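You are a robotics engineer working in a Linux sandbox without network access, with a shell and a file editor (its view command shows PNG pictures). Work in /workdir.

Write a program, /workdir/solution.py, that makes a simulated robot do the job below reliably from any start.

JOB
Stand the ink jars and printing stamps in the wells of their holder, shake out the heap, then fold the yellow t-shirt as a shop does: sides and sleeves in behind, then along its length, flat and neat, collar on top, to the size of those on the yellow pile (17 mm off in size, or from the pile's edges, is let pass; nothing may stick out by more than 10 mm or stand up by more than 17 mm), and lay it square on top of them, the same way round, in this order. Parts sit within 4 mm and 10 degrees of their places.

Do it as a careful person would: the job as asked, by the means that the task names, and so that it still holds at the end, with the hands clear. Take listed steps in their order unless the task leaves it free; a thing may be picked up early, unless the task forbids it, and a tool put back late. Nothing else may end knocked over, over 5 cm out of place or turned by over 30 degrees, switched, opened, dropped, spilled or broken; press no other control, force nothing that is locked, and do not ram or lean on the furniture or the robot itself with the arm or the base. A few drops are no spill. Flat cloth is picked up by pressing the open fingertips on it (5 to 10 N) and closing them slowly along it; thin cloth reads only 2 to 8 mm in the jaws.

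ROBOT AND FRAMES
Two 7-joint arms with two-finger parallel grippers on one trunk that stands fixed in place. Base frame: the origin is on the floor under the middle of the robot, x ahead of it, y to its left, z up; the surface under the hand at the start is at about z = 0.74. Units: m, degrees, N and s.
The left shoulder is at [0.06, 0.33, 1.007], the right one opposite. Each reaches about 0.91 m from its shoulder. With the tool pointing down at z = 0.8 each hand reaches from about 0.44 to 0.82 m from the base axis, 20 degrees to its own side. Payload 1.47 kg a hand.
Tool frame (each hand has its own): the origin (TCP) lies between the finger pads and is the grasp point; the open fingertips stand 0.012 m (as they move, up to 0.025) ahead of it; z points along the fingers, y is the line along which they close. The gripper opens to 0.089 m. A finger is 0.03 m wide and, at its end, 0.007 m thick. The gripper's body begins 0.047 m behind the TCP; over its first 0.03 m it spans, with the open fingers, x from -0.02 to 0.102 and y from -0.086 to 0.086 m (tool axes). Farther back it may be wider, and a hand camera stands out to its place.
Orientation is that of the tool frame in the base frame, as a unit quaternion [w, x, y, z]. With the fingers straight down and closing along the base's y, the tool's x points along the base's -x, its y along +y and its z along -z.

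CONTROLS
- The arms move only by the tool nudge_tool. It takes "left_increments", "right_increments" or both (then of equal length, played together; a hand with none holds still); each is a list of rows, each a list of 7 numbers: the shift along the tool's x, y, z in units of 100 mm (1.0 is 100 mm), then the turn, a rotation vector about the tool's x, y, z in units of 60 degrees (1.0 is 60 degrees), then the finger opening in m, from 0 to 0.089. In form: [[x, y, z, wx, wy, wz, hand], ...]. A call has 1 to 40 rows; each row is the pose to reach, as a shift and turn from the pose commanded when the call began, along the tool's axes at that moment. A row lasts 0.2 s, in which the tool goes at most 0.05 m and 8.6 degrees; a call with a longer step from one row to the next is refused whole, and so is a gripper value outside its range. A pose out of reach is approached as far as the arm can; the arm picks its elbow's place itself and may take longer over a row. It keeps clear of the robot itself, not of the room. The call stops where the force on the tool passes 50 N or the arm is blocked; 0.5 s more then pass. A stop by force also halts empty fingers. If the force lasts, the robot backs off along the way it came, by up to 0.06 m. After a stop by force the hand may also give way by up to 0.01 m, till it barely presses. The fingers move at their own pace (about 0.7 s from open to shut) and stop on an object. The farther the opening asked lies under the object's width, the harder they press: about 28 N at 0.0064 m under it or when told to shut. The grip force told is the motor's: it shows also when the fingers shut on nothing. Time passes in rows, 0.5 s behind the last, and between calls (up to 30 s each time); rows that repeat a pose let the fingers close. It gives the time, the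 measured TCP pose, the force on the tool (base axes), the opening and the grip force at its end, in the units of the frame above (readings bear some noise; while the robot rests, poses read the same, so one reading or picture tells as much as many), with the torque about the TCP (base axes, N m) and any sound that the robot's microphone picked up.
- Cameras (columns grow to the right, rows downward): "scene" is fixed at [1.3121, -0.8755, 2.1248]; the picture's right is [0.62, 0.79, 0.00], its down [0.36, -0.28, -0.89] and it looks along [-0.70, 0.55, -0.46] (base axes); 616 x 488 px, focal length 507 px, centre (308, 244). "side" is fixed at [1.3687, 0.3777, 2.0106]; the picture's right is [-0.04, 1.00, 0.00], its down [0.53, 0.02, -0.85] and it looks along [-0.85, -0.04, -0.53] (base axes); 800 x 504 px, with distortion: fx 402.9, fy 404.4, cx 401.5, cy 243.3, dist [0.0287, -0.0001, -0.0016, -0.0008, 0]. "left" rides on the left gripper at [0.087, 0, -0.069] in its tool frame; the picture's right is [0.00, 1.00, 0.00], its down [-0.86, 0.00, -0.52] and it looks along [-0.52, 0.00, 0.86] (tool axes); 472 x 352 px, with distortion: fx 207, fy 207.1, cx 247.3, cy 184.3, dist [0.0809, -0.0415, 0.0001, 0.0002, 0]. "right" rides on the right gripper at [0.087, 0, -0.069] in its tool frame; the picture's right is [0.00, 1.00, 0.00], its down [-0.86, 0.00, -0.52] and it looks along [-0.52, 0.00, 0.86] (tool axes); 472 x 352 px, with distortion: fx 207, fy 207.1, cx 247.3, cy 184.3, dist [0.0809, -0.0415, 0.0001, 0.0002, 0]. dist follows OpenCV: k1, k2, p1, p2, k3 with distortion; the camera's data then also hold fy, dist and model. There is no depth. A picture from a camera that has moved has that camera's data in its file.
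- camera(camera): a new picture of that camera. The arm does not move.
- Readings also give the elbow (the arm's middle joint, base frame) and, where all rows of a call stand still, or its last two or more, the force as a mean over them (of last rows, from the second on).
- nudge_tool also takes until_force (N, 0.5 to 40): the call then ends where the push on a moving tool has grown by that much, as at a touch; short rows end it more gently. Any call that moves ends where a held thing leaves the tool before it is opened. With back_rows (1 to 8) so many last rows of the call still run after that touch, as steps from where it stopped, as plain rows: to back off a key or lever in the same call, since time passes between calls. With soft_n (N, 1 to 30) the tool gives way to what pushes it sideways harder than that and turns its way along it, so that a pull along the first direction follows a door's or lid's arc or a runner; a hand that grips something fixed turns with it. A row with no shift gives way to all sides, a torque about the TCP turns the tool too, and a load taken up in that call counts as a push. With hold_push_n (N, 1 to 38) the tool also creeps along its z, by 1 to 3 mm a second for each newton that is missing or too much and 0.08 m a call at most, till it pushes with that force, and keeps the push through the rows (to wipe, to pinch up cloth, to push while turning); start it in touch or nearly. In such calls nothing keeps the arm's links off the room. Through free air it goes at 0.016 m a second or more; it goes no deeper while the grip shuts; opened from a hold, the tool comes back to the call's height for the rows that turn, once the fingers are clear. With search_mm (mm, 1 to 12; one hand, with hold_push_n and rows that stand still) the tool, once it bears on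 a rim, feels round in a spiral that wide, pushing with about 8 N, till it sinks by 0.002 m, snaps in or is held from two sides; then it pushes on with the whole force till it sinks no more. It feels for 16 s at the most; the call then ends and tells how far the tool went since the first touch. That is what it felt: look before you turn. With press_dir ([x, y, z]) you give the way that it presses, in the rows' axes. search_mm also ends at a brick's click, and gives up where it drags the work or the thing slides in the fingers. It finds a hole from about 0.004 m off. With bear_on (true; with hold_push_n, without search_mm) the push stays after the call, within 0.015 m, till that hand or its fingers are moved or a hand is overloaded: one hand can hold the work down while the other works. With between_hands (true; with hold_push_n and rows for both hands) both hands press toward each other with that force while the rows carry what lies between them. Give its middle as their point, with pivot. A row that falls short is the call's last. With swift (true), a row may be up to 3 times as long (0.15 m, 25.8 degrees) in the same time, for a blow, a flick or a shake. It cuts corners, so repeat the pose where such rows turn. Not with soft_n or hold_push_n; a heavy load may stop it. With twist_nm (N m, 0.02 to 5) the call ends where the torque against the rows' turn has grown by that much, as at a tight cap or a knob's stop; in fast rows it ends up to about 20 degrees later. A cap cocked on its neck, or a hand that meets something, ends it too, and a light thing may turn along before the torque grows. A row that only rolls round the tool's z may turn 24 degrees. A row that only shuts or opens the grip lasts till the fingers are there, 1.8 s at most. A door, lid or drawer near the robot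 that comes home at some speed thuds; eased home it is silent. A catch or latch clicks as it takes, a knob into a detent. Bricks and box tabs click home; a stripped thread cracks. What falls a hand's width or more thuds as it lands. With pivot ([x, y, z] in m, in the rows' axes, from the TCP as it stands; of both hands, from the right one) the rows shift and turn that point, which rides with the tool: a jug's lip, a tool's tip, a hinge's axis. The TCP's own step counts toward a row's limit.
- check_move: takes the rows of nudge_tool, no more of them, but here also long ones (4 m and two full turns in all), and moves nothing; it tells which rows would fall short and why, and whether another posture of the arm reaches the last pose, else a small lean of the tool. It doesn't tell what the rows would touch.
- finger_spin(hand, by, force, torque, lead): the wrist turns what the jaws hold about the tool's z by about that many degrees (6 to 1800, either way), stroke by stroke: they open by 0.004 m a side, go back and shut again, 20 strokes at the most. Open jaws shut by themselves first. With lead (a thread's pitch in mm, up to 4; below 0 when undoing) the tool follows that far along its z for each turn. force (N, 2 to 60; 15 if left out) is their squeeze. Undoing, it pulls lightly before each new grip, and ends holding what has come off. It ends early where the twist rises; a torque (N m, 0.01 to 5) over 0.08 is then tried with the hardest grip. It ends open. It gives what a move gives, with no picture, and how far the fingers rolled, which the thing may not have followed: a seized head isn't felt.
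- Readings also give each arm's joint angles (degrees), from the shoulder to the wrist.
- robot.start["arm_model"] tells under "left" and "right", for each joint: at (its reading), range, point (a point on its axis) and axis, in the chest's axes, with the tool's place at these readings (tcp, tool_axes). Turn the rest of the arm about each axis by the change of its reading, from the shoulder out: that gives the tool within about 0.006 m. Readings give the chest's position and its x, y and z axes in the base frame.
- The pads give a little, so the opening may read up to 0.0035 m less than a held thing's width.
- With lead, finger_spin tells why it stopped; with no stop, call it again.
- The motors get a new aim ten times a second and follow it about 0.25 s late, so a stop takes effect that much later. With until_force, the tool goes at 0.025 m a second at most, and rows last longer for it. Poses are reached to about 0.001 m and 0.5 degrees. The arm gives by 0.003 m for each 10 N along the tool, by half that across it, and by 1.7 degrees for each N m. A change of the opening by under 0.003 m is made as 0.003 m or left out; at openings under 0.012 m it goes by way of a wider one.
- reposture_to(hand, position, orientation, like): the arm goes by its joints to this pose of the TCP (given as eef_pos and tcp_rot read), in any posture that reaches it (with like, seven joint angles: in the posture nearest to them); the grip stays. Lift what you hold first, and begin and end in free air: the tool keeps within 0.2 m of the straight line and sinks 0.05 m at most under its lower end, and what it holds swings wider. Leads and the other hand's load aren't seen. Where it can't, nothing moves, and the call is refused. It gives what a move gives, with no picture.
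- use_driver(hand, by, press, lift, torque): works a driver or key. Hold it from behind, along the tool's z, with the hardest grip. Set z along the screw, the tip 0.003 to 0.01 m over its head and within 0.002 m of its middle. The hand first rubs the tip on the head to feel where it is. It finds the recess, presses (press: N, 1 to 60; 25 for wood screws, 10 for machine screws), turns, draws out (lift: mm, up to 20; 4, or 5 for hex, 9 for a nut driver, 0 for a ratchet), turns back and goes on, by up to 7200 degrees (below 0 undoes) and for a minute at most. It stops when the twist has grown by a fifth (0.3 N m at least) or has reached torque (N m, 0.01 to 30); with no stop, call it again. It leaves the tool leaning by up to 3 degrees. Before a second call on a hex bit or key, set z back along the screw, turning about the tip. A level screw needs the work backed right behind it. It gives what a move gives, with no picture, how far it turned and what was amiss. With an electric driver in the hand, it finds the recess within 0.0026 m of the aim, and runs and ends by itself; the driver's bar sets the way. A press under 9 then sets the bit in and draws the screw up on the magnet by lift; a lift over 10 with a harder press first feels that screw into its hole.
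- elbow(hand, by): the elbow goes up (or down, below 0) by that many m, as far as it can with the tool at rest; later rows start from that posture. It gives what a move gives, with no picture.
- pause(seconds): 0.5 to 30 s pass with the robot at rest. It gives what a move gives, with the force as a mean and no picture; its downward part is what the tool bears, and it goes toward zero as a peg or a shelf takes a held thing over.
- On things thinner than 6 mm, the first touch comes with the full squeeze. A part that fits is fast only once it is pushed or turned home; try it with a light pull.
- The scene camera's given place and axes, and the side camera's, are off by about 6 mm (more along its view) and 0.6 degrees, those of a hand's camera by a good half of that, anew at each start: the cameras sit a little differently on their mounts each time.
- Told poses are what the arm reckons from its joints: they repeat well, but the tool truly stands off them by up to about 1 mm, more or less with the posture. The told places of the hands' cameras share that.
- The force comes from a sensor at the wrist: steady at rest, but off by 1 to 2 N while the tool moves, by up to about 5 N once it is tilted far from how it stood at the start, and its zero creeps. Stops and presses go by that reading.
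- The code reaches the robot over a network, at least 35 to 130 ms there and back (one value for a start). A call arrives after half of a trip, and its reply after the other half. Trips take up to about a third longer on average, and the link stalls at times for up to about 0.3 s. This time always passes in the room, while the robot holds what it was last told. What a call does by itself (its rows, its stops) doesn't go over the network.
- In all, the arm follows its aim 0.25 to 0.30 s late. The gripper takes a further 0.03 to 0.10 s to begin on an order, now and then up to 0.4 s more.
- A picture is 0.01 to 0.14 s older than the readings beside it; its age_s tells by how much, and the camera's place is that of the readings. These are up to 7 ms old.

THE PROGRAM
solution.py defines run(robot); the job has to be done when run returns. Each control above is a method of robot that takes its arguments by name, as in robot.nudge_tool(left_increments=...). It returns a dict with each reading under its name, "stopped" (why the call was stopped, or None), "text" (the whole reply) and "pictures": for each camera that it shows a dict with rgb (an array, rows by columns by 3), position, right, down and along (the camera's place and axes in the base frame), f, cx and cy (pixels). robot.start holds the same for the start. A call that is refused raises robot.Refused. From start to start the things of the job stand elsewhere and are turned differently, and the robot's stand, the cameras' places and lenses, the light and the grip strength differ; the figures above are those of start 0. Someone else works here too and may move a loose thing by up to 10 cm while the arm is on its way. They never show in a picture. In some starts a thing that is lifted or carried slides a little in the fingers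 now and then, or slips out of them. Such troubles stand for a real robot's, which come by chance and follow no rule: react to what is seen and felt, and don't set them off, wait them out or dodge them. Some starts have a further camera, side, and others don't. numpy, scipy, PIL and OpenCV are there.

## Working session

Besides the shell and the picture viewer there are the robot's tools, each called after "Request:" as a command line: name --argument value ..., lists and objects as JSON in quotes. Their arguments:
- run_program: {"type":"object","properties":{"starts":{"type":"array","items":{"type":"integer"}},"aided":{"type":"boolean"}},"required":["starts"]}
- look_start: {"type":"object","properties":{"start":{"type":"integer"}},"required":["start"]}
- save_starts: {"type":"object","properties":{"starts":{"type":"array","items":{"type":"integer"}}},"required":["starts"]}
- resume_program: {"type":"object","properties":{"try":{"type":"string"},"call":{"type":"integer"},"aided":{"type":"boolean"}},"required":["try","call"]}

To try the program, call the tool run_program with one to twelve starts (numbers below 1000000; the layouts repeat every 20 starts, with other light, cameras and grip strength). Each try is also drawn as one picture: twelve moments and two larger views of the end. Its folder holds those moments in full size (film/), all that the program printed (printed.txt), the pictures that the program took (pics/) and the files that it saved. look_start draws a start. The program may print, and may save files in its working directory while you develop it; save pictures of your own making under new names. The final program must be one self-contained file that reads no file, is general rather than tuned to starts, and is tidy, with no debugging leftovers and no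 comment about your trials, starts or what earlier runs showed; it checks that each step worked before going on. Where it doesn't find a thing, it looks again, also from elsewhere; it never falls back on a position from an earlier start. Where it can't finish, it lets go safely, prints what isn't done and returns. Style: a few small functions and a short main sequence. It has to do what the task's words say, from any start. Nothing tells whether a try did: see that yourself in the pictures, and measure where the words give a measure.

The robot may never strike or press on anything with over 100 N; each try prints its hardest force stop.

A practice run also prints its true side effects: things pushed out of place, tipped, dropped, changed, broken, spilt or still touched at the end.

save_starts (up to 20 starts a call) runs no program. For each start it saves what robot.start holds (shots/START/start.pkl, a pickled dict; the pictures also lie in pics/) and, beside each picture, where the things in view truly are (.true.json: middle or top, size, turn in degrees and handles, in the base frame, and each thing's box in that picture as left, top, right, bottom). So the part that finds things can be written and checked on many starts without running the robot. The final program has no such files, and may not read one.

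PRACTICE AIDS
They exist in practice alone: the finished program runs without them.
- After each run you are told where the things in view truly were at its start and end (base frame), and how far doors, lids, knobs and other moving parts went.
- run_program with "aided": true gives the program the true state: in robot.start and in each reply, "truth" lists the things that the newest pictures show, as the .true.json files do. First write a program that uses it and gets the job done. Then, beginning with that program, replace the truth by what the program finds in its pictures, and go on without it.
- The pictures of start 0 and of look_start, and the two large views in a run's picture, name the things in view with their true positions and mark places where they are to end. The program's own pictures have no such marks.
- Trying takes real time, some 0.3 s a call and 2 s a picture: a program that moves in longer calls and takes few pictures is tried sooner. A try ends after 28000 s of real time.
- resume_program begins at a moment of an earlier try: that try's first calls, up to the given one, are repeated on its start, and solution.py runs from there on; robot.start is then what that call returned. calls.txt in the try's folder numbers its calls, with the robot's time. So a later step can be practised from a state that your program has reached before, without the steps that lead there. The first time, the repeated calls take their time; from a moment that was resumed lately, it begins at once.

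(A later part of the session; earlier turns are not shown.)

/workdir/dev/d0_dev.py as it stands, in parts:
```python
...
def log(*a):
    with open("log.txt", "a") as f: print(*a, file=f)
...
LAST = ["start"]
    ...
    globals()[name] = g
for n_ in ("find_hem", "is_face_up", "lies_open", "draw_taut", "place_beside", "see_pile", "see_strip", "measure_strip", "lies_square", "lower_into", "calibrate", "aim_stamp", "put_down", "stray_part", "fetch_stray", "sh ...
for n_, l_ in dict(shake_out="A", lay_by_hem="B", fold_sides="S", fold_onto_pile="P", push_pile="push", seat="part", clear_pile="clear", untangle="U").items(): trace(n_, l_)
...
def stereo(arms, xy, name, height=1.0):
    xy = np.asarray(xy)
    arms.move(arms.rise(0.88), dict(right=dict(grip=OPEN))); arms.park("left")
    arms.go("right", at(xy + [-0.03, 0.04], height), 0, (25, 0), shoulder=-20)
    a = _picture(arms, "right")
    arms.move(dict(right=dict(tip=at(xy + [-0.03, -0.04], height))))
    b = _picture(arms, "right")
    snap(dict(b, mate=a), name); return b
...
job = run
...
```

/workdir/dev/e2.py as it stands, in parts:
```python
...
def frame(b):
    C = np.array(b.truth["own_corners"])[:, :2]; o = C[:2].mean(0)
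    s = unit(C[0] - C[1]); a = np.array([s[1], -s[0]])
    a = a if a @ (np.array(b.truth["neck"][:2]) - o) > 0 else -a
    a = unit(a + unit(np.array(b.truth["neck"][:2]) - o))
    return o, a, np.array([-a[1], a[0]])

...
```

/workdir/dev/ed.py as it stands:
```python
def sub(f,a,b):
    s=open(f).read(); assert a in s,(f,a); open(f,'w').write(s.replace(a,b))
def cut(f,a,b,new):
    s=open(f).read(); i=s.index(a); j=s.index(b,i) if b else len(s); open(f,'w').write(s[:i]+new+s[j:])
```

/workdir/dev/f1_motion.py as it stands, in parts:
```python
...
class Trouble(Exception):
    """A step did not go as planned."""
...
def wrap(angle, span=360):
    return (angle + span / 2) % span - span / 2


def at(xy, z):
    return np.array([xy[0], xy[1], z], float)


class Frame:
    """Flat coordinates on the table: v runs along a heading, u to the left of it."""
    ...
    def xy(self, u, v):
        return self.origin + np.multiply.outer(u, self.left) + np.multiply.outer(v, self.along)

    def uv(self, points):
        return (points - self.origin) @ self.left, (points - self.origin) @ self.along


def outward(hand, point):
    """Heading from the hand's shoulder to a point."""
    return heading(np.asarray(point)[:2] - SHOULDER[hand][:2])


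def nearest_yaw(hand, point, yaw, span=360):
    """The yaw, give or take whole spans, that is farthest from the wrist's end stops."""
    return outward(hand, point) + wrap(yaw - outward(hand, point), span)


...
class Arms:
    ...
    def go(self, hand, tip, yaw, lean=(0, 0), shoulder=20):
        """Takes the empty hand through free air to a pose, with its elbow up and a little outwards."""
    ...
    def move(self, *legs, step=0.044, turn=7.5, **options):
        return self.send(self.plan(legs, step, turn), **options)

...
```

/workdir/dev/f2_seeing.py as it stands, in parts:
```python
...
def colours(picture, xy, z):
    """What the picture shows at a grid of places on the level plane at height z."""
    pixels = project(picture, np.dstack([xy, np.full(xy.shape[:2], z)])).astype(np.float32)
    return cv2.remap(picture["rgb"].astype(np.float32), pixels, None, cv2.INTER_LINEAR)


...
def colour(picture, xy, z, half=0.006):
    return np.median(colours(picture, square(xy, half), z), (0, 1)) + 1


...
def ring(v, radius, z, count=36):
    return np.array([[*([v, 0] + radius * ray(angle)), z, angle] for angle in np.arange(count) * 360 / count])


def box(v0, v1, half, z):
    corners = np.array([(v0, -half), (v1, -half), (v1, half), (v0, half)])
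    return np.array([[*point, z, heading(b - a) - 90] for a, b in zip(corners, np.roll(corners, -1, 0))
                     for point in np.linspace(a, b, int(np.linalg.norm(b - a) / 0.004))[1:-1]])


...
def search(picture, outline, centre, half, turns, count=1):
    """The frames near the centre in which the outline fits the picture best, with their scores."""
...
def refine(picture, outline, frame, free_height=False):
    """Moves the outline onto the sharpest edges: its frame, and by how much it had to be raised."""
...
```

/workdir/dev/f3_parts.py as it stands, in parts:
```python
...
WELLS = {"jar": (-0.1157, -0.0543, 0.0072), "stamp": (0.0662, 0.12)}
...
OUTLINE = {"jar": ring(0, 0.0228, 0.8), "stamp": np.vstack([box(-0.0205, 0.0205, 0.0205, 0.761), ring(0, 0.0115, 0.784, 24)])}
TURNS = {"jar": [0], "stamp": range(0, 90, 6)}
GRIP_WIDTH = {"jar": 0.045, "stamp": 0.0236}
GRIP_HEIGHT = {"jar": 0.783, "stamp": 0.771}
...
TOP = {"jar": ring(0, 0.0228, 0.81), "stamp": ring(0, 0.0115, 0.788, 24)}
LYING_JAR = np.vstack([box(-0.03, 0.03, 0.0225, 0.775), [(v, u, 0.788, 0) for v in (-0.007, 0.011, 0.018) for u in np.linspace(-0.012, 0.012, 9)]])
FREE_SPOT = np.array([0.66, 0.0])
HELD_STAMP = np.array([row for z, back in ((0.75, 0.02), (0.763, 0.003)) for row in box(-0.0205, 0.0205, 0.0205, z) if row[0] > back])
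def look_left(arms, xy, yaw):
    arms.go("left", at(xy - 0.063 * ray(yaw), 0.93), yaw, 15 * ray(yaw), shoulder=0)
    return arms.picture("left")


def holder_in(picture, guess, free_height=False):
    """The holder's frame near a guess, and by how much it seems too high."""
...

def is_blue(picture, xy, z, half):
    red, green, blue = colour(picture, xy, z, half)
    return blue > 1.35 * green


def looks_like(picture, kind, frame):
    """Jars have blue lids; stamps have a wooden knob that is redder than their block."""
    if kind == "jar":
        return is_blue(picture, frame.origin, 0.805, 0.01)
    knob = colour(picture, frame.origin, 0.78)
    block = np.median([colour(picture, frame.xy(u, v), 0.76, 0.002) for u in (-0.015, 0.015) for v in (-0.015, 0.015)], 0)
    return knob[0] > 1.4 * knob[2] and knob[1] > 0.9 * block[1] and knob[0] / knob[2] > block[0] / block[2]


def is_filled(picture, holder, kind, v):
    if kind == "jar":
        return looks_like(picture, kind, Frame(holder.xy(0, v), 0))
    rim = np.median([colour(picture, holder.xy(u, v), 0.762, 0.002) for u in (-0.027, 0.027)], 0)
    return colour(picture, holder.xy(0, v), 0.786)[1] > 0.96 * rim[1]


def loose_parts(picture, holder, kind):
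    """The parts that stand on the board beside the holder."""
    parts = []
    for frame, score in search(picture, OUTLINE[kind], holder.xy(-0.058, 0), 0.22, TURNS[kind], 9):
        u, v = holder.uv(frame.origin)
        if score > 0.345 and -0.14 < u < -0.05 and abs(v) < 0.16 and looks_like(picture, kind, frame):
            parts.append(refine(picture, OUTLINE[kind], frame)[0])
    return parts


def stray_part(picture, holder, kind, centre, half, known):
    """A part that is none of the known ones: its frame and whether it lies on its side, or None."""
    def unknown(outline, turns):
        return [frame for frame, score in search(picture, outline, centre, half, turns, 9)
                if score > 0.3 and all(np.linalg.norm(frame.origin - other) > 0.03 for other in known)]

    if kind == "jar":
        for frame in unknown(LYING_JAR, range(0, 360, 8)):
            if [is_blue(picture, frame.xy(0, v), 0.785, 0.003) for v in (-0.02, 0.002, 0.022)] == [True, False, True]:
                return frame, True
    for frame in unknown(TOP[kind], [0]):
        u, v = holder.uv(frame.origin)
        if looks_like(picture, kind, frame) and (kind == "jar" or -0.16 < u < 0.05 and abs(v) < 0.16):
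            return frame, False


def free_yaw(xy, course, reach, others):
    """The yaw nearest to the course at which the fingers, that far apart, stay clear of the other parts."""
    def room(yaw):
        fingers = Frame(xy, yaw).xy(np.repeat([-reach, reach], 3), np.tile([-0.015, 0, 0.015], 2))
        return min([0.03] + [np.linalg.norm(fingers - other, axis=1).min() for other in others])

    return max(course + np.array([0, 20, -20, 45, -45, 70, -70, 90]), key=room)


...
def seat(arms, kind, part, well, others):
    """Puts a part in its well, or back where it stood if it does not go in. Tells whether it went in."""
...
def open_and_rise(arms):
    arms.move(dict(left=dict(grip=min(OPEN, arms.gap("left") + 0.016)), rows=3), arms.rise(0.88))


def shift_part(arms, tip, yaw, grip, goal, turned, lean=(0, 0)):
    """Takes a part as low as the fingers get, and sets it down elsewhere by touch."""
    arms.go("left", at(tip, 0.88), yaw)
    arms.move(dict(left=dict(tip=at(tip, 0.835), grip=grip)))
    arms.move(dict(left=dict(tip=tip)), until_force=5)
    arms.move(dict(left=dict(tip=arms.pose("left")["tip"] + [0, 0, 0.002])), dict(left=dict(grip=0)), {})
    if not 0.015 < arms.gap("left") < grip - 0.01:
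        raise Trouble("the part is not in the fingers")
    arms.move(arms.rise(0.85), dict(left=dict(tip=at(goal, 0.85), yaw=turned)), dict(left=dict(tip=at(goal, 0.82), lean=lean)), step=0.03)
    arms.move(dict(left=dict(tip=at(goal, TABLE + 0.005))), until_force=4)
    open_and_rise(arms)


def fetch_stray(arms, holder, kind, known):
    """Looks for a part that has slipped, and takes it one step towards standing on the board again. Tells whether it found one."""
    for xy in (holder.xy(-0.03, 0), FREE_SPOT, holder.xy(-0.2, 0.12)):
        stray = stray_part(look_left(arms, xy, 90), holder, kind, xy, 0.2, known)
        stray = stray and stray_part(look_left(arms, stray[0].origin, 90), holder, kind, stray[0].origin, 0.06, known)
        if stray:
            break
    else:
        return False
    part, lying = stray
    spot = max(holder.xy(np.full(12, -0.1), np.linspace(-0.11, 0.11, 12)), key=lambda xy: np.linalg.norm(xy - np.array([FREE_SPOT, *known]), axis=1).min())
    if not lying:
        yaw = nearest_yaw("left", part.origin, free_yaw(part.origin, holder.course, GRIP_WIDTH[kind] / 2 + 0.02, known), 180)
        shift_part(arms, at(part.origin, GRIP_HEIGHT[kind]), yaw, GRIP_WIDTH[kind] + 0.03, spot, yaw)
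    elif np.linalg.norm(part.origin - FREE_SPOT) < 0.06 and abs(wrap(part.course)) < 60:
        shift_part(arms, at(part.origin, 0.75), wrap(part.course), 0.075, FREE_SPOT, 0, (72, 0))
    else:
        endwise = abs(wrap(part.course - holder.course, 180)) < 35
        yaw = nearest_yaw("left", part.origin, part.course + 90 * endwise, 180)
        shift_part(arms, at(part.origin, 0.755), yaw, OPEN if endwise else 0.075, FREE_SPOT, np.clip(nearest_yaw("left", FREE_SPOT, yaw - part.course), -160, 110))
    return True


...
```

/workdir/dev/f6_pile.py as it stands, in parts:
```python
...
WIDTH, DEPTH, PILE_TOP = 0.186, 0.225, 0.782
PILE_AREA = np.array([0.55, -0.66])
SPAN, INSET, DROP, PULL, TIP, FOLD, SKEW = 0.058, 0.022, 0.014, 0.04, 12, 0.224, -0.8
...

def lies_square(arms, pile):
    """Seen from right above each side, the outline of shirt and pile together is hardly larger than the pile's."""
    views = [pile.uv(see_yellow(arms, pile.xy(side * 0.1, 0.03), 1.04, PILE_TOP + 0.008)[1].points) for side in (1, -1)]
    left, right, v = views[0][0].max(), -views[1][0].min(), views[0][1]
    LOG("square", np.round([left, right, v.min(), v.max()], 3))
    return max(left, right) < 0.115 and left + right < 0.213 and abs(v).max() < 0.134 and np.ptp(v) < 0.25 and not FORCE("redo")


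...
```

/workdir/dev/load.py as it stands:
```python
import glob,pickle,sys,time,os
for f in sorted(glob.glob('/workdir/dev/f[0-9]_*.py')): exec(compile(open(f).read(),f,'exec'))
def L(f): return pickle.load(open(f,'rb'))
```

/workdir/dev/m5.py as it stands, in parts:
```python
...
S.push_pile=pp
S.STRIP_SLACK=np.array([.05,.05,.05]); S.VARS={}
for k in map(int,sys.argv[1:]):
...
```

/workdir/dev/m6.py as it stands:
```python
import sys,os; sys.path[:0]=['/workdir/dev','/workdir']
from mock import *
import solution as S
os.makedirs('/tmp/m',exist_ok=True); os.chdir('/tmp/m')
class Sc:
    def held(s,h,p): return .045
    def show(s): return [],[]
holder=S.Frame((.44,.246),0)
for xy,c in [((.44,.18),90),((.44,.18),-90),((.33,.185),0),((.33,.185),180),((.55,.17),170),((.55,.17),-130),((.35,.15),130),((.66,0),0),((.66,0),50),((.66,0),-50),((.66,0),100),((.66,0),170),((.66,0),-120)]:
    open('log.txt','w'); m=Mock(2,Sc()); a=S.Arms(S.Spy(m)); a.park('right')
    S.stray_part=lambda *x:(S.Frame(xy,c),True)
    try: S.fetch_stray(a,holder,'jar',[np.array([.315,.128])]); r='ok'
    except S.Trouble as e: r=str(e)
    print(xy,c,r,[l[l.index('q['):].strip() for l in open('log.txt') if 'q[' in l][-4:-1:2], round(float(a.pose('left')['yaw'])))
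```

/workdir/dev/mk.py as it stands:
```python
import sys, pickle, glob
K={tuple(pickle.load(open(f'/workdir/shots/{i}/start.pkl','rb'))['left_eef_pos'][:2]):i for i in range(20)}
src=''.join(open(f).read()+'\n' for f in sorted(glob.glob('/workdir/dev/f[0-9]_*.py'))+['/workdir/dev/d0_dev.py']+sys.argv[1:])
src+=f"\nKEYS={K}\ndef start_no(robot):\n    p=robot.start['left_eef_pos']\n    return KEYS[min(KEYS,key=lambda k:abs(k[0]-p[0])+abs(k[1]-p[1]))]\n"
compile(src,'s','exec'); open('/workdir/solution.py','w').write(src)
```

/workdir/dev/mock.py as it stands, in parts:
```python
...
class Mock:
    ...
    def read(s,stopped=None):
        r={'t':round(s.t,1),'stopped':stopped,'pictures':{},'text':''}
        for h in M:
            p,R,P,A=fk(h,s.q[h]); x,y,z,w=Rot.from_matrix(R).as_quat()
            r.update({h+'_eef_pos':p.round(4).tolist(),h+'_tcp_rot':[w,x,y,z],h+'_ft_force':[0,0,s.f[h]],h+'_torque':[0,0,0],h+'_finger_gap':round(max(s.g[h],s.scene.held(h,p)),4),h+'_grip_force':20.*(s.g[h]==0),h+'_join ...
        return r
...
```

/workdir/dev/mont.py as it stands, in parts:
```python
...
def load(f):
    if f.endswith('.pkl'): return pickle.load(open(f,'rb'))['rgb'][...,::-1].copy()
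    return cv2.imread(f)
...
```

View /workdir/v/a.png

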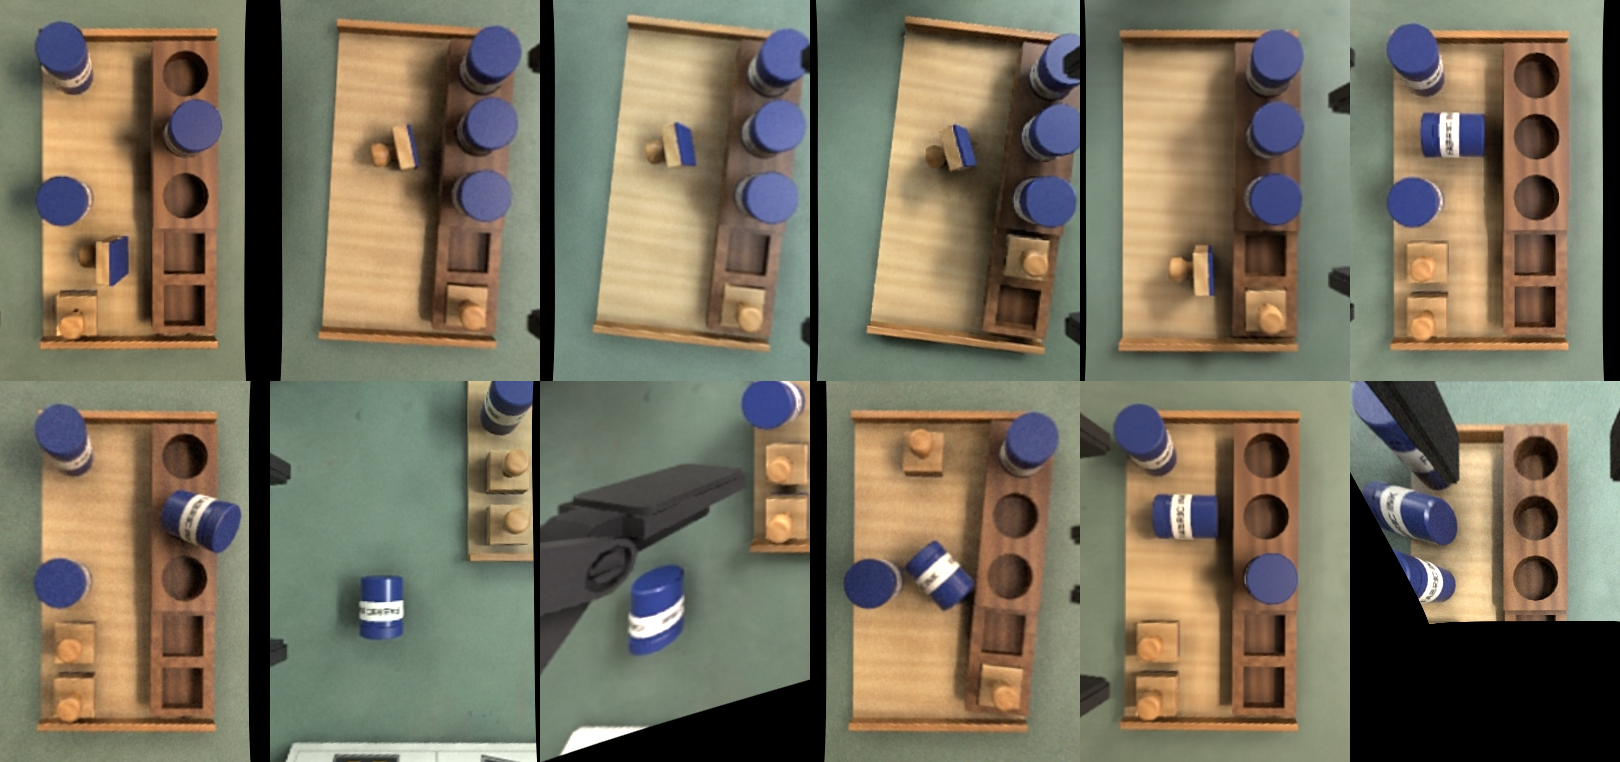

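```bash
cd /workdir/dev; grep -E '^  \[(1[6-9]|20) ' ../runs/021_start11/log.txt | cut -c1-200; python3 - <<'E'
from ed import *
f='f3_parts.py'
cut(f,'LYING_JAR =','FREE_SPOT','''LYING = {"jar": np.vstack([box(-0.03, 0.03, 0.0225, 0.775), [(v, u, 0.788, 0) for v in (-0.007, 0.011, 0.018) for u in np.linspace(-0.012, 0.012, 9)]]),
         "stamp": np.vstack([box(-0.006, 0.006, 0.0205, 0.784), [row for row in ring(0.02, 0.0115, 0.762, 24) if row[0] > 0.016]])}
''')
cut(f,'def is_blue','def is_filled','''def blue_shares(picture, frame, rows, z):
    """How much of each of these rows of the frame is blue."""
    view = colours(picture, frame.xy(*np.meshgrid(np.linspace(-0.013, 0.013, 14), rows)), z)
    return (view[..., 2] > 1.25 * view[..., 1]).mean(1)


def looks_upright(picture, kind, frame):
    """Jars have blue lids; stamps have a wooden knob that is redder than their block, and hide their blue rubber."""
    blue = blue_shares(picture, frame, np.linspace(-0.013, 0.013, 14), 0.807 if kind == "jar" else 0.775).mean()
    if kind == "jar":
        return blue > 0.93
    knob = colour(picture, frame.origin, 0.78)
    block = np.median([colour(picture, frame.xy(u, v), 0.76, 0.002) for u in (-0.015, 0.015) for v in (-0.015, 0.015)], 0)
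    return blue < 0.03 and knob[0] > 1.4 * knob[2] and knob[1] > 0.9 * block[1] and knob[0] / knob[2] > block[0] / block[2]


def looks_lying(picture, kind, frame):
    """From its foot to its top, a jar shows blue, white and blue; a stamp shows a blue strip and then only wood."""
    blue = blue_shares(picture, frame, np.arange(-0.03, 0.031, 0.002), 0.784)
    if kind == "jar":
        return min(blue[3:9].mean(), blue[24:28].mean()) > 0.6 and blue[14:19].mean() < 0.35
    return blue[8:14].max() > 0.7 and max(blue[0], blue[17:].max()) < 0.2


''')
s=open(f).read().replace('looks_like','looks_upright'); open(f,'w').write(s)
E
cat > t8.py <<'E'
exec(open('/workdir/dev/load.py').read())
from multiprocessing import Pool
def one(f):
    p=L(f); out=[]
    if 'raw' not in f or not p['all'] or p['position'][2]<0.98 or p['along'][2]>-0.9: return out
    c=p['position'][:2]; T=[x for x in p['all'] if x['name'][-3:] in('jar','amp')]
    for kind in ('jar','stamp'):
        K=[x for x in T if x['name'].endswith(kind)]
        hit=set()
        for fr,s in search(p,LYING[kind],c,0.2,range(0,360,8),9):
            if s>0.22 and looks_lying(p,kind,fr):
                m=[i for i,x in enumerate(K) if np.linalg.norm(x['centre'][:2]-fr.origin)<0.022 and x['tilt']>20]
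                hit|=set(m); out.append((kind,'TP' if m else 'FP',round(s,2),f[-36:],np.round(fr.origin,3).tolist(),fr.course,m and (K[m[0]]['centre'],K[m[0]]['tilt'])))
        for i,x in enumerate(K):
            d=np.linalg.norm(x['centre'][:2]-c)
            if x['tilt']>20 and i not in hit and d<0.16: out.append((kind,'FN',round(d,2),f[-36:],x['centre'],x['tilt']))
    return out
if __name__=='__main__':
    fs=sorted(glob.glob('/workdir/runs/021_*/shot*raw*.pkl'))[::int(sys.argv[1])]
    R=sum(Pool(8).map(one,fs),[]); pickle.dump(R,open('/tmp/R.pkl','wb'))
    for kind in ('jar','stamp'):
        for t in ('TP','FP','FN'):
            r=[x for x in R if x[:2]==(kind,t)]; print(kind,t,len(r),r and np.percentile([x[2] for x in r],[0,10,50,90,100]).round(2))
            for x in r[::max(1,len(r)//7)]: print('   ',*x[2:])
E
nproc; time python3 t8.py 1
```

```text
  [17 1s t=35.2 ] L[0.3857,0.245,0.877] g0.0888 F[-0.2,0.1,-0.2] T[-0.02,-0.03,0.0] q[19,-18,-5,152,-2,47,16]
  [18 2s t=37.0 ] L[0.3836,0.1407,0.882] g0.0888 F[-0.2,0.2,0.2] T[-0.04,-0.03,0.0] q[30,-11,1,144,0,47,30]
  [19 2s t=38.8 ] L[0.3834,0.1392,0.8336] g0.0687 F[-0.2,0.2,0.1] T[-0.03,-0.02,-0.01] q[29,-5,1,147,0,38,30]
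  [20 2s t=40.2 stopped in row 1 (left hand): the force on the tool changed by as much] L[0.3839,0.1395,0.8238] g0.0687 F[0.1,-0.4,1.4] T[0.01,0.01,0.0] q[29,-3,1,147,0,36,30]
2
jar TP 181 [0.4  0.51 0.58 0.62 0.68]
    0.57 s/021_start0/shot_007_rawbadpart.pkl [0.378, 0.158] 272 ([0.379, 0.158, 0.767], 89)
    0.65 /runs/021_start0/shot_081_rawbad.pkl [0.437, 0.151] 272 ([0.438, 0.152, 0.767], 89)
    0.59 s/021_start1/shot_028_rawbadpart.pkl [0.409, 0.145] 272 ([0.409, 0.144, 0.767], 89)
    0.55 /runs/021_start3/shot_037_rawbad.pkl [0.443, 0.186] 224 ([0.444, 0.186, 0.767], 89)
    0.62 s/021_start4/shot_025_rawbadpart.pkl [0.392, 0.161] 272 ([0.389, 0.161, 0.767], 89)
    0.45 s/021_start5/shot_031_rawbadpart.pkl [0.384, 0.124] 256 ([0.381, 0.124, 0.767], 90)
    0.63 s/021_start6/shot_035_rawbadpart.pkl [0.385, 0.165] 272 ([0.384, 0.165, 0.767], 89)
    0.58 s/021_start7/shot_045_rawbadpart.pkl [0.383, 0.158] 280 ([0.381, 0.16, 0.767], 89)
jar FP 2 [0.28 0.29 0.31 0.33 0.34]
    0.34 /021_start11/shot_012_rawbadpart.pkl [0.437, 0.146] 128 []
    0.28 s/021_start9/shot_028_rawbadpart.pkl [0.348, 0.29] 176 []
jar FN 10 [0.   0.02 0.06 0.1  0.14]
    0.1 /runs/021_start0/shot_067_rawbad.pkl [0.438, 0.152, 0.767] 89
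    0.14 s/021_start0/shot_089_rawbadpart.pkl [0.438, 0.151, 0.767] 89
    0.0 s/021_start1/shot_019_rawbadpart.pkl [0.386, 0.166, 0.767] 89
    0.08 s/021_start3/shot_007_rawbadpart.pkl [0.391, 0.256, 0.787] 53
    0.06 s/021_start3/shot_008_rawbadpart.pkl [0.391, 0.256, 0.787] 53
    0.02 s/021_start3/shot_009_rawbadpart.pkl [0.391, 0.256, 0.787] 53
    0.08 s/021_start5/shot_009_rawbadpart.pkl [0.379, 0.129, 0.767] 89
    0.06 s/021_start7/shot_023_rawbadpart.pkl [0.379, 0.16, 0.767] 89
    0.06 s/021_start7/shot_027_rawbadpart.pkl [0.379, 0.159, 0.767] 89
    0.07 s/021_start7/shot_041_rawbadpart.pkl [0.381, 0.159, 0.767] 89
stamp TP 76 [0.42 0.46 0.52 0.58 0.62]
    0.52 s/021_start0/shot_024_rawbadpart.pkl [0.505, 0.165] 272 ([0.511, 0.16, 0.763], 112)
    0.53 /runs/021_start0/shot_042_rawbad.pkl [0.51, 0.164] 272 ([0.511, 0.16, 0.763], 112)
    0.59 /runs/021_start0/shot_065_rawbad.pkl [0.561, 0.191] 256 ([0.561, 0.181, 0.765], 90)
    0.52 /runs/021_start0/shot_083_rawbad.pkl [0.533, 0.156] 224 ([0.53, 0.148, 0.765], 90)
    0.58 s/021_start0/shot_107_rawbadpart.pkl [0.534, 0.157] 224 ([0.53, 0.148, 0.765], 90)
    0.49 uns/021_start11/shot_043_rawpart.pkl [0.52, 0.167] 264 ([0.522, 0.163, 0.763], 112)
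    0.52 s/021_start8/shot_042_rawbadpart.pkl [0.402, 0.192] 288 ([0.404, 0.181, 0.765], 90)
    0.52 s/021_start8/shot_057_rawbadpart.pkl [0.404, 0.193] 288 ([0.406, 0.181, 0.765], 90)
stamp FP 2 [0.45 0.46 0.48 0.5  0.51]
    0.45 /runs/021_start0/shot_066_rawbad.pkl [0.548, 0.221] 88 []
    0.51 s/021_start0/shot_073_rawbadpart.pkl [0.551, 0.22] 88 []
stamp FN 37 [0.03 0.06 0.1  0.13 0.14]
    0.13 s/021_start0/shot_028_rawbadpart.pkl [0.511, 0.16, 0.763] 112
    0.13 s/021_start0/shot_052_rawbadpart.pkl [0.511, 0.16, 0.763] 112
    0.14 /runs/021_start0/shot_069_rawbad.pkl [0.561, 0.181, 0.765] 90
    0.1 s/021_start0/shot_091_rawbadpart.pkl [0.53, 0.148, 0.765] 90
    0.07 /021_start10/shot_031_rawbadpart.pkl [0.4, 0.198, 0.763] 112
    0.13 uns/021_start11/shot_045_rawpart.pkl [0.522, 0.163, 0.763] 112
    0.09 runs/021_start11/shot_053_rawbad.pkl [0.521, 0.17, 0.765] 90
    0.13 uns/021_start11/shot_061_rawpart.pkl [0.521, 0.17, 0.765] 90
real	1m30.260s
user	2m53.380s
sys	0m3.272s
```

```bash
cd /workdir/dev; python3 - <<'E'
from ed import *
f='f3_parts.py'
cut(f,'def stray_part','def free_yaw','''def stray_part(picture, holder, kind, centre, half, known):
    """A part that is none of the known ones: its frame and whether it lies on its side, or None."""
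    def unknown(outline, turns):
        return [frame for frame, score in search(picture, outline, centre, half, turns, 9)
                if score > 0.38 and all(np.linalg.norm(frame.origin - other) > 0.03 for other in known)]

    for frame in unknown(LYING[kind], range(0, 360, 8)):
        if looks_lying(picture, kind, frame):
            return frame, True
    for frame in unknown(TOP[kind], [0]):
        u, v = holder.uv(frame.origin)
        if looks_upright(picture, kind, frame) and (kind == "jar" or abs(u) < 0.05 and abs(v) < 0.16 or np.linalg.norm(frame.origin - FREE_SPOT) < 0.06):
            return frame, False


''')
E
cat > t9.py <<'E'
exec(open('/workdir/dev/load.py').read())
from multiprocessing import Pool
def one(f):
    p=L(f); out=[]
    if not p.get('all') or p['position'][2]<0.98 or p['along'][2]>-0.9: return out
    c=p['position'][:2]; T=[x for x in p['all'] if x['name'][-3:] in('jar','amp')]
    H=[x for x in p['all'] if x['name']=='ink holder']
    if not H: return out
    h=Frame(H[0]['centre'][:2],H[0]['yaw']+90); main=np.linalg.norm(c-h.xy(-0.058,0))<0.012
    for kind in ('jar','stamp'):
        K=[x for x in T if x['name'].endswith(kind)]
        seated=lambda x: x['tilt']<3 and abs(h.uv(np.array(x['centre'][:2]))[0])<0.004 and x['centre'][2]<(0.784 if 'jar' in x['name'] else 0.776)
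        onboard=lambda x: x['tilt']<3 and -0.14<h.uv(np.array(x['centre'][:2]))[0]<-0.05
        if main:
            hit=set()
            for fr in loose_parts(p,h,kind):
                m=[i for i,x in enumerate(K) if np.linalg.norm(x['centre'][:2]-fr.origin)<0.006 and x['tilt']<3]; hit|=set(m)
                out.append(('loose',kind,'TP' if m else 'FP',f[-36:],np.round(fr.origin,3).tolist()))
            out+=[('loose',kind,'FN',f[-36:],x['centre']) for i,x in enumerate(K) if onboard(x) and i not in hit]
            for v in WELLS[kind]:
                t=any(seated(x) and np.linalg.norm(x['centre'][:2]-h.xy(0,v))<0.005 for x in K); g=is_filled(p,h,kind,v)
                out.append(('filled',kind,('T' if t==g else 'F')+('P' if g else 'N'),f[-36:],v))
        known=[np.array(x['centre'][:2]) for x in T if seated(x) or onboard(x)]
        S=[x for x in K if not(seated(x) or onboard(x)) and np.linalg.norm(x['centre'][:2]-c)<0.16]
        r=stray_part(p,h,kind,c,0.2,known)
        if r:
            ok=any(np.linalg.norm(x['centre'][:2]-r[0].origin)<0.025 and (x['tilt']>20)==r[1] for x in K)
            out.append(('stray%d'%r[1],kind,'TP' if ok else 'FP',f[-36:],np.round(r[0].origin,3).tolist(),[(x['centre'],x['tilt']) for x in S]))
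        elif S: out.append(('stray%d'%(S[0]['tilt']>20),kind,'FN',f[-36:],c.round(2),[(x['centre'],x['tilt']) for x in S]))
    return out
if __name__=='__main__':
    fs=sum((sorted(glob.glob(f'/workdir/runs/{r}_*/shot*raw*.pkl')) for r in sys.argv[2:]),[])[::int(sys.argv[1])]
    R=sum(Pool(2).map(one,fs),[])
    for key in sorted({x[:3] for x in R}):
        r=[x for x in R if x[:3]==key]; print(*key,len(r))
        if key[2][0]=='F':
            for x in r[::max(1,len(r)//4)][:5]: print('   ',*x[3:])
E
time python3 t9.py 1 021 017
```

```text
filled jar TN 694
filled jar TP 260
filled stamp FP 3
    /021_start10/shot_014_rawbadpart.pkl 0.12
    s/021_start2/shot_014_rawbadpart.pkl 0.0662
    s/021_start3/shot_017_rawbadpart.pkl 0.12
filled stamp TN 476
filled stamp TP 157
loose jar TP 536
loose stamp FN 1
    s/021_start3/shot_020_rawbadpart.pkl [0.326, 0.171, 0.767]
loose stamp FP 17
    s/021_start0/shot_087_rawbadpart.pkl [0.512, 0.143]
    s/021_start8/shot_030_rawbadpart.pkl [0.405, 0.165]
    s/021_start8/shot_038_rawbadpart.pkl [0.406, 0.165]
    s/021_start8/shot_046_rawbadpart.pkl [0.409, 0.165]
    s/021_start8/shot_055_rawbadpart.pkl [0.412, 0.17]
loose stamp TP 434
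stray0 jar FP 12
    s/021_start0/shot_014_rawbadpart.pkl [0.61, 0.034] []
    runs/021_start11/shot_017_rawbad.pkl [0.61, 0.034] []
    runs/021_start11/shot_021_rawbad.pkl [0.616, 0.035] []
    s/021_start3/shot_009_rawbadpart.pkl [0.4, 0.266] [([0.391, 0.256, 0.787], 53)]
stray0 jar TP 18
stray0 stamp FN 3
    s/021_start2/shot_014_rawbadpart.pkl [0.44 0.19] [([0.521, 0.227, 0.785], 0)]
    s/021_start3/shot_019_rawbadpart.pkl [0.58 0.24] [([0.569, 0.239, 0.785], 0)]
    s/021_start9/shot_015_rawbadpart.pkl [0.44 0.21] [([0.513, 0.224, 0.785], 0)]
stray0 stamp FP 26
    uns/021_start0/shot_003_rawstart.pkl [0.331, 0.242] []
    runs/021_start11/shot_035_rawbad.pkl [0.505, 0.236] [([0.522, 0.163, 0.763], 112)]
    uns/017_start0/shot_003_rawstart.pkl [0.331, 0.242] []
    ns/017_start10/shot_002_rawstart.pkl [0.5, 0.242] []
    uns/017_start17/shot_010_rawpart.pkl [0.555, 0.231] []
stray0 stamp TP 12
stray1 jar FN 7
    /runs/021_start0/shot_067_rawbad.pkl [0.51 0.23] [([0.438, 0.152, 0.767], 89)]
    s/021_start0/shot_089_rawbadpart.pkl [0.33 0.24] [([0.438, 0.151, 0.767], 89)]
    s/021_start1/shot_019_rawbadpart.pkl [0.39 0.16] [([0.386, 0.166, 0.767], 89)]
    s/021_start5/shot_009_rawbadpart.pkl [0.44 0.18] [([0.379, 0.129, 0.767], 89)]
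    s/021_start7/shot_023_rawbadpart.pkl [0.43 0.19] [([0.379, 0.16, 0.767], 89)]
stray1 jar TP 181
stray1 stamp FN 35
    s/021_start0/shot_028_rawbadpart.pkl [0.56 0.04] [([0.511, 0.16, 0.763], 112)]
    /runs/021_start0/shot_067_rawbad.pkl [0.51 0.23] [([0.561, 0.181, 0.765], 90)]
    /021_start10/shot_026_rawbadpart.pkl [0.44 0.19] [([0.4, 0.198, 0.763], 112)]
    uns/021_start11/shot_048_rawpart.pkl [0.44 0.21] [([0.522, 0.163, 0.763], 112)]
    uns/021_start11/shot_059_rawpart.pkl [0.44 0.21] [([0.521, 0.17, 0.765], 90)]
stray1 stamp TP 76
real	2m12.150s
user	4m5.985s
sys	0m3.651s
```

```bash
cd /workdir/dev; cat > t10.py <<'E'
exec(open('/workdir/dev/load.py').read())
from multiprocessing import Pool
def one(f):
    p=L(f); out=[]
    if not p.get('all') or p['position'][2]<0.98 or p['along'][2]>-0.9: return out
    c=p['position'][:2]; K=[x for x in p['all'] if x['name'][-3:] in('amp',)]
    H=[x for x in p['all'] if x['name']=='ink holder']
    if not H: return out
    h=Frame(H[0]['centre'][:2],H[0]['yaw']+90); main=np.linalg.norm(c-h.xy(-0.058,0))<0.012
    if main:
        for fr,s in search(p,OUTLINE['stamp'],h.xy(-0.058,0),0.22,TURNS['stamp'],9):
            u,v=h.uv(fr.origin)
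            if s>0.3 and -0.14<u<-0.05 and abs(v)<0.16 and looks_upright(p,'stamp',fr):
                out.append(('loose',any(np.linalg.norm(x['centre'][:2]-fr.origin)<0.008 and x['tilt']<3 for x in K),s,blue_shares(p,fr,np.linspace(-.02,.02,21),.775).mean()))
    wood=np.median([colour(p,h.xy(u,v),0.769,0.002) for u in(-.028,.028) for v in(-.085,-.024)],0)
    for fr,s in search(p,TOP['stamp'],c,0.2,[0],9):
        u,v=h.uv(fr.origin)
        if s>0.25 and abs(u)<0.05 and abs(v)<0.16:
            k=colour(p,fr.origin,0.788); ar=colour(p,fr.origin,0.77,0.04)
            m=[x for x in K if np.linalg.norm(x['centre'][:2]-fr.origin)<0.014]
            if k[0]>1.4*k[2]: out.append(('top',bool(m) and ('on' if m[0]['centre'][2]>0.778 else 'in'),s,k[0]/wood[0],k[0]/ar[0],looks_upright(p,'stamp',fr)))
    return out
if __name__=='__main__':
    fs=sum((sorted(glob.glob(f'/workdir/runs/{r}_*/shot*raw*.pkl')) for r in sys.argv[1:]),[])
    R=sum(Pool(2).map(one,fs),[])
    for key in {x[:2] for x in R}:
        r=np.array([x[2:] for x in R if x[:2]==key],float); print(key,len(r)); print(np.percentile(r,[0,5,50,95,100],axis=0).T.round(2))
E
time python3 t10.py 021 017
```

```text
('loose', False) 65
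[[0.3  0.3  0.32 0.42 0.44]
 [0.   0.   0.   0.02 0.02]]
('loose', True) 435
[[0.34 0.42 0.48 0.54 0.6 ]
 [0.   0.   0.   0.   0.  ]]
('top', False) 1784
[[ 0.26  0.31  0.39  0.46  0.58]
 [ 0.1   0.22  0.72  1.1  56.12]
 [ 0.11  0.27  0.96  1.29  2.83]
 [ 0.    0.    0.    1.    1.  ]]
('top', 'on') 14
[[0.3  0.33 0.44 0.56 0.57]
 [1.58 1.59 1.66 1.8  1.94]
 [1.53 1.61 1.78 2.08 2.14]
 [1.   1.   1.   1.   1.  ]]
('top', 'in') 210
[[0.37 0.42 0.5  0.59 0.7 ]
 [1.5  1.55 1.68 2.43 6.4 ]
 [1.57 1.61 1.68 2.07 2.41]
 [1.   1.   1.   1.   1.  ]]
real	0m13.141s
user	0m24.309s
sys	0m0.893s
```

```bash
cd /workdir/dev; python3 - <<'E'
from ed import *
f='f3_parts.py'
cut(f,'def loose_parts','def free_yaw','''def lying_parts(picture, kind, centre, half):
    return [frame for frame, score in search(picture, LYING[kind], centre, half, range(0, 360, 8), 9) if score > 0.38 and looks_lying(picture, kind, frame)]


def is_apart(frame, places):
    return all(np.linalg.norm(frame.origin - place) > 0.032 for place in places)


def loose_parts(picture, holder, kind):
    """The parts that stand on the board beside the holder."""
    parts, lying = [], [frame.origin for frame in lying_parts(picture, kind, holder.xy(-0.058, 0), 0.2)]
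    for frame, score in search(picture, OUTLINE[kind], holder.xy(-0.058, 0), 0.22, TURNS[kind], 9):
        u, v = holder.uv(frame.origin)
        if score > 0.34 and -0.14 < u < -0.05 and abs(v) < 0.16 and is_apart(frame, lying) and looks_upright(picture, kind, frame):
            parts.append(refine(picture, OUTLINE[kind], frame)[0])
    return parts


def stray_part(picture, holder, kind, centre, half, known):
    """A part that is none of the known ones: its frame and whether it lies on its side, or None."""
    for frame in lying_parts(picture, kind, centre, half):
        return frame, True
    for frame, score in search(picture, TOP[kind], centre, half, [0], 9):
        u, v = holder.uv(frame.origin)
        likely = abs(u) < 0.05 and abs(v) < 0.16 or np.linalg.norm(frame.origin - FREE_SPOT) < 0.06
        bright = colour(picture, frame.origin, 0.788)[0] > 1.45 * colour(picture, frame.origin, 0.77, 0.04)[0]
        if score > 0.3 and is_apart(frame, known) and looks_upright(picture, kind, frame) and (kind == "jar" or likely and bright):
            return frame, False


''')
cut(f,'def fetch_stray',None,'''def find_stray(arms, holder, kind, known):
    """Looks around for a part that has slipped, and then from right above it."""
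    for xy, yaw in ((holder.xy(-0.03, 0), 90), (FREE_SPOT, 0), (holder.xy(-0.08, 0), -90), (holder.xy(-0.2, 0), 0)):
        stray = stray_part(look_left(arms, xy, yaw), holder, kind, xy, 0.2, known)
        stray = stray and stray_part(look_left(arms, stray[0].origin, yaw), holder, kind, stray[0].origin, 0.06, known)
        if stray:
            return kind, *stray


def fetch_stray(arms, holder, known, kind, part, lying):
    """Takes a part one step towards standing on the board again: turned so that it can be gripped, then stood up, then brought back."""
    endwise = abs(holder.uv(part.origin)[0]) < 0.085 and abs(wrap(part.course - holder.course, 180)) < 35
    if not lying:
        spot = max(holder.xy(np.full(12, -0.1), np.linspace(-0.11, 0.11, 12)), key=lambda xy: np.linalg.norm(xy - np.array([FREE_SPOT, *known]), axis=1).min())
        yaw = nearest_yaw("left", part.origin, free_yaw(part.origin, holder.course, GRIP_WIDTH[kind] / 2 + 0.02, known), 180)
        shift_part(arms, at(part.origin, GRIP_HEIGHT[kind]), yaw, GRIP_WIDTH[kind] + 0.03, spot, yaw)
    elif endwise or abs(wrap(part.course - outward("left", part.origin))) > 135:
        yaw = nearest_yaw("left", part.origin, part.course + 90 * endwise, 180)
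        shift_part(arms, at(part.origin, 0.751), yaw, 0.085, FREE_SPOT, yaw - wrap(part.course))
    else:
        shift_part(arms, at(part.origin, 0.751), nearest_yaw("left", part.origin, part.course), 0.07, FREE_SPOT, 0, (72, 0))


def seat_parts(arms, holder):
    """Fills one well after the other, looking anew before each. Parts that have slipped mostly come first."""
    wells, seated = [(kind, v) for kind in WELLS for v in WELLS[kind]], set()
    for attempt in range(24):
        picture = look_left(arms, holder.xy(-0.058, 0), -90 if attempt > 6 and attempt % 3 == 1 else 90)
        holder = holder_in(picture, holder)[0]
        filled = {well for well in wells if is_filled(picture, holder, *well)}
        seated &= filled
        loose = [(kind, part) for kind in WELLS for part in loose_parts(picture, holder, kind)]
        known = [part.origin for kind, part in loose] + [holder.xy(0, v) for kind, v in seated]
        missing = [kind for kind in WELLS if [thing[0] for thing in (*loose, *seated)].count(kind) < len(WELLS[kind])]
        jobs = [(kind, part, v) for kind, part in loose for v in WELLS[kind] if (kind, v) not in filled]
        stray = next(filter(None, (find_stray(arms, holder, kind, known) for kind in missing)), None)
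        if len(filled) == len(wells) and not stray:
            return
        with suppress(Trouble):
            if stray and not (jobs and attempt % 5 == 4):
                fetch_stray(arms, holder, known, *stray)
            elif jobs:
                kind, part, v = min(jobs, key=lambda job: np.linalg.norm(job[1].origin - holder.xy(0, job[2])))
                others = [xy for xy in known if xy is not part.origin] + ([stray[1].origin] if stray else [])
                if seat(arms, kind, part, Frame(holder.xy(0, v), holder.course), others):
                    seated.add((kind, v))
        open_and_rise(arms)
    raise Trouble("a well of the holder is still empty")
''')
sub(f,'''TABLE + 0.005))), until_force=4)
    open_and_rise(arms)
''','''TABLE + 0.005))), until_force=4)
''')
sub('d0_dev.py','"stray_part", "fetch_stray", "shift_part")','"find_stray", "fetch_stray")')
E
cat > e15.py <<'E'
DROPS = {0: [("jar", .205), ("stamp", .208)], 1: [("jar", .212), ("stamp", .2)], 2: [("jar", .235), ("stamp", .235)], 3: [("jar", .238), ("stamp", .205)],
         4: [("jar", .21), ("stamp", .24)], 5: [("jar", .2), ("stamp", .21)], 6: [("jar", .196), ("stamp", .195)], 7: [("jar", .232), ("stamp", .203)],
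         8: [("jar", .258), ("stamp", .243)], 9: [("jar", .208), ("stamp", .255)], 10: [("jar", .243), ("stamp", .211)], 11: [("jar", .203), ("stamp", .23)]}
def body(spy, n):
    todo = list(DROPS[n]); seen = {"jar": 0, "stamp": 0}
    tp = take_part
    def take_(arms, kind, part, yaw):
        tp(arms, kind, part, yaw); seen[kind] += 1
        d = [t for t in todo if t[0] == kind]
        if d and seen[kind] > n % (3 if kind == "jar" else 2):
            todo.remove(d[0]); y = d[0][1]; h = GRIP_HEIGHT[kind] + 0.035; x = part.origin[0] + 0.004 * (n % 3 - 1)
            x = max(x, 0.324)
            arms.move(dict(left=dict(tip=at(part.origin, h))), dict(left=dict(tip=[x, y, h], yaw=yaw + 12 * (n % 4 - 1.5))), step=0.03)
            arms.move(dict(left=dict(grip=GRIP_WIDTH[kind] + 0.02)), {})
            log("DROP", kind, y); raise Trouble("forced drop")
    globals()["take_part"] = take_
    sp = find_stray
    def sp_(arms, holder, kind, *a):
        log("truth", [(np.round(x["centre"], 3).tolist(), x["tilt"]) for x in SPY.all or [] if x["name"].endswith(kind) and (x["tilt"] > 3 or x["centre"][1] > 0.15 and x["centre"][2] not in (0.781, 0.773) or x["centre"][1] < 0.1)])
        return sp(arms, holder, kind, *a)
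    globals()["find_stray"] = sp_
    globals()["fold_shirt"] = lambda arms: None
    job(spy)
E
python3 mk.py e15.py; python3 t9.py 3 021 | grep -v '^   '; sed -i 's/S.stray_part=.*//; s/S.fetch_stray(a,holder,.jar.,\[np.array(\[.315,.128\])\])/S.fetch_stray(a,holder,[np.array([.315,.128])],"jar",S.Frame(xy,c),True); S.open_and_rise(a)/' m6.py; python3 m6.py
```

```text
filled jar TN 192
filled jar TP 57
filled stamp FP 2
filled stamp TN 139
filled stamp TP 25
loose jar TP 141
loose stamp FP 1
loose stamp TP 125
stray0 jar FP 5
stray0 jar TP 7
stray0 stamp FN 1
stray0 stamp TP 4
stray1 jar FN 1
stray1 jar TP 64
stray1 stamp FN 8
stray1 stamp TP 27
(0.44, 0.18) 90 ok ['q[13,9,8,142,-3,29,114]', 'q[36,45,5,108,-131,54,156]'] 0
(0.44, 0.18) -90 ok ['q[13,10,8,142,-3,29,-66]', 'q[36,45,5,108,-131,54,156]'] 0
(0.33, 0.185) 0 ok ['q[18,-7,11,162,3,25,-64]', 'q[25,57,6,63,-6,60,-58]'] -90
(0.33, 0.185) 180 ok ['q[18,-7,11,162,3,25,-64]', 'q[25,57,6,64,-6,60,122]'] 90
(0.55, 0.17) 170 ok ['q[12,25,6,118,-4,37,-79]', 'q[25,57,6,63,-6,60,-143]'] -175
(0.55, 0.17) -130 ok ['q[12,25,6,118,-4,37,-109]', 'q[36,45,5,108,-131,54,156]'] 0
(0.35, 0.15) 130 ok ['q[20,-1,12,155,0,26,-18]', 'q[25,57,6,63,-6,60,-143]'] -175
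(0.66, 0) 0 ok ['q[25,56,7,63,-6,60,32]', 'q[36,45,5,108,-131,54,156]'] 0
(0.66, 0) 50 ok ['q[25,56,7,64,-6,60,82]', 'q[36,45,5,108,-131,54,156]'] 0
(0.66, 0) -50 ok ['q[25,56,7,63,-6,61,-18]', 'q[36,45,5,108,-131,54,156]'] 0
(0.66, 0) 100 ok ['q[25,56,7,63,-6,60,132]', 'q[36,45,5,108,-131,54,156]'] 0
(0.66, 0) 170 ok ['q[25,56,7,63,-6,61,22]', 'q[25,57,6,63,-6,60,-143]'] -175
(0.66, 0) -120 ok ['q[25,56,7,63,-6,61,-88]', 'q[36,45,5,108,-131,54,156]'] 0
```

```bash
cd /workdir/dev; python3 - <<'E'
from ed import *
f='f6_pile.py'
sub(f,'''def lies_square(arms, pile):''','''def tuck_in(arms, pile):
    """Nudges the sides of the collar's end, which spread, back over the pile's edges."""
    for side in (1, -1):
        places = [pile.xy(side * u, v) for v in TUCK_ROWS for u in (0.135, TUCK + 0.0135, TUCK + 0.0135, 0.135)]
        arms.move(dict(right=dict(tip=at(places[0], PILE_TOP + 0.06), yaw=pile.course, grip=0.013)),
                  *(dict(right=dict(tip=at(place, PILE_TOP + TUCK_Z))) for place in places), dict(right=dict(tip=at(places[-1], PILE_TOP + 0.06))), step=0.03)


def lies_square(arms, pile):''')
sub(f,'PILE_AREA =','TUCK, TUCK_Z, TUCK_ROWS = 0.085, 0.002, (0.085, 0.05)\nPILE_AREA =')
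E
cat >> e15.py <<'E'
E
sed '/globals()\["fold_shirt"\]/,$d' e15.py > e16.py; cat >> e16.py <<'E'
    globals().update([dict(), dict(TUCK=0.075), dict(TUCK=0.08, TUCK_Z=-0.004, TUCK_ROWS=(0.09, 0.06, 0.03))][n % 3])
    ls = lies_square
    def ls_(arms, pile):
        ls(arms, pile)
        stereo(arms, pile.origin, "before", 0.98)
        arms.go("right", at(pile.xy(0.1, 0.07), 0.88), pile.course)
        tuck_in(arms, pile); LAST[0] = "T"
        ls(arms, pile)
        stereo(arms, pile.origin, "after", 0.98)
        return True
    globals()["lies_square"] = ls_
    so = shake_out
    def so_(*a):
        if time.time() - spy.t0 > 2600: raise SystemError("time")
        return so(*a)
    globals()["shake_out"] = so_
    job(spy)
E
python3 mk.py e16.py; sed -i 's/S.VARS={}/S.VARS={}/' m5.py; python3 m5.py 3; grep -c . /tmp/m/log.txt; tail -3 /tmp/m/log.txt | cut -c1-200
```

```text
case 3
  push F(0.6588,-0.6414,-12.1) F(0.5896,-0.3392,37.9)
  push F(0.5916,-0.3375,38.2) F(0.6588,-0.6414,-12.1)
  time 307
163
  [141 0s t=307.2 ] R[0.6137,-0.6414,1.0564] g0.089 F[0,0,0] T[0,0,0] q[-41,15,9,92,14,53,-39]
SNAP 18 push call 142 None t 307.2 real 4
see_pile F(0.6610,-0.6418,-12.0)
```

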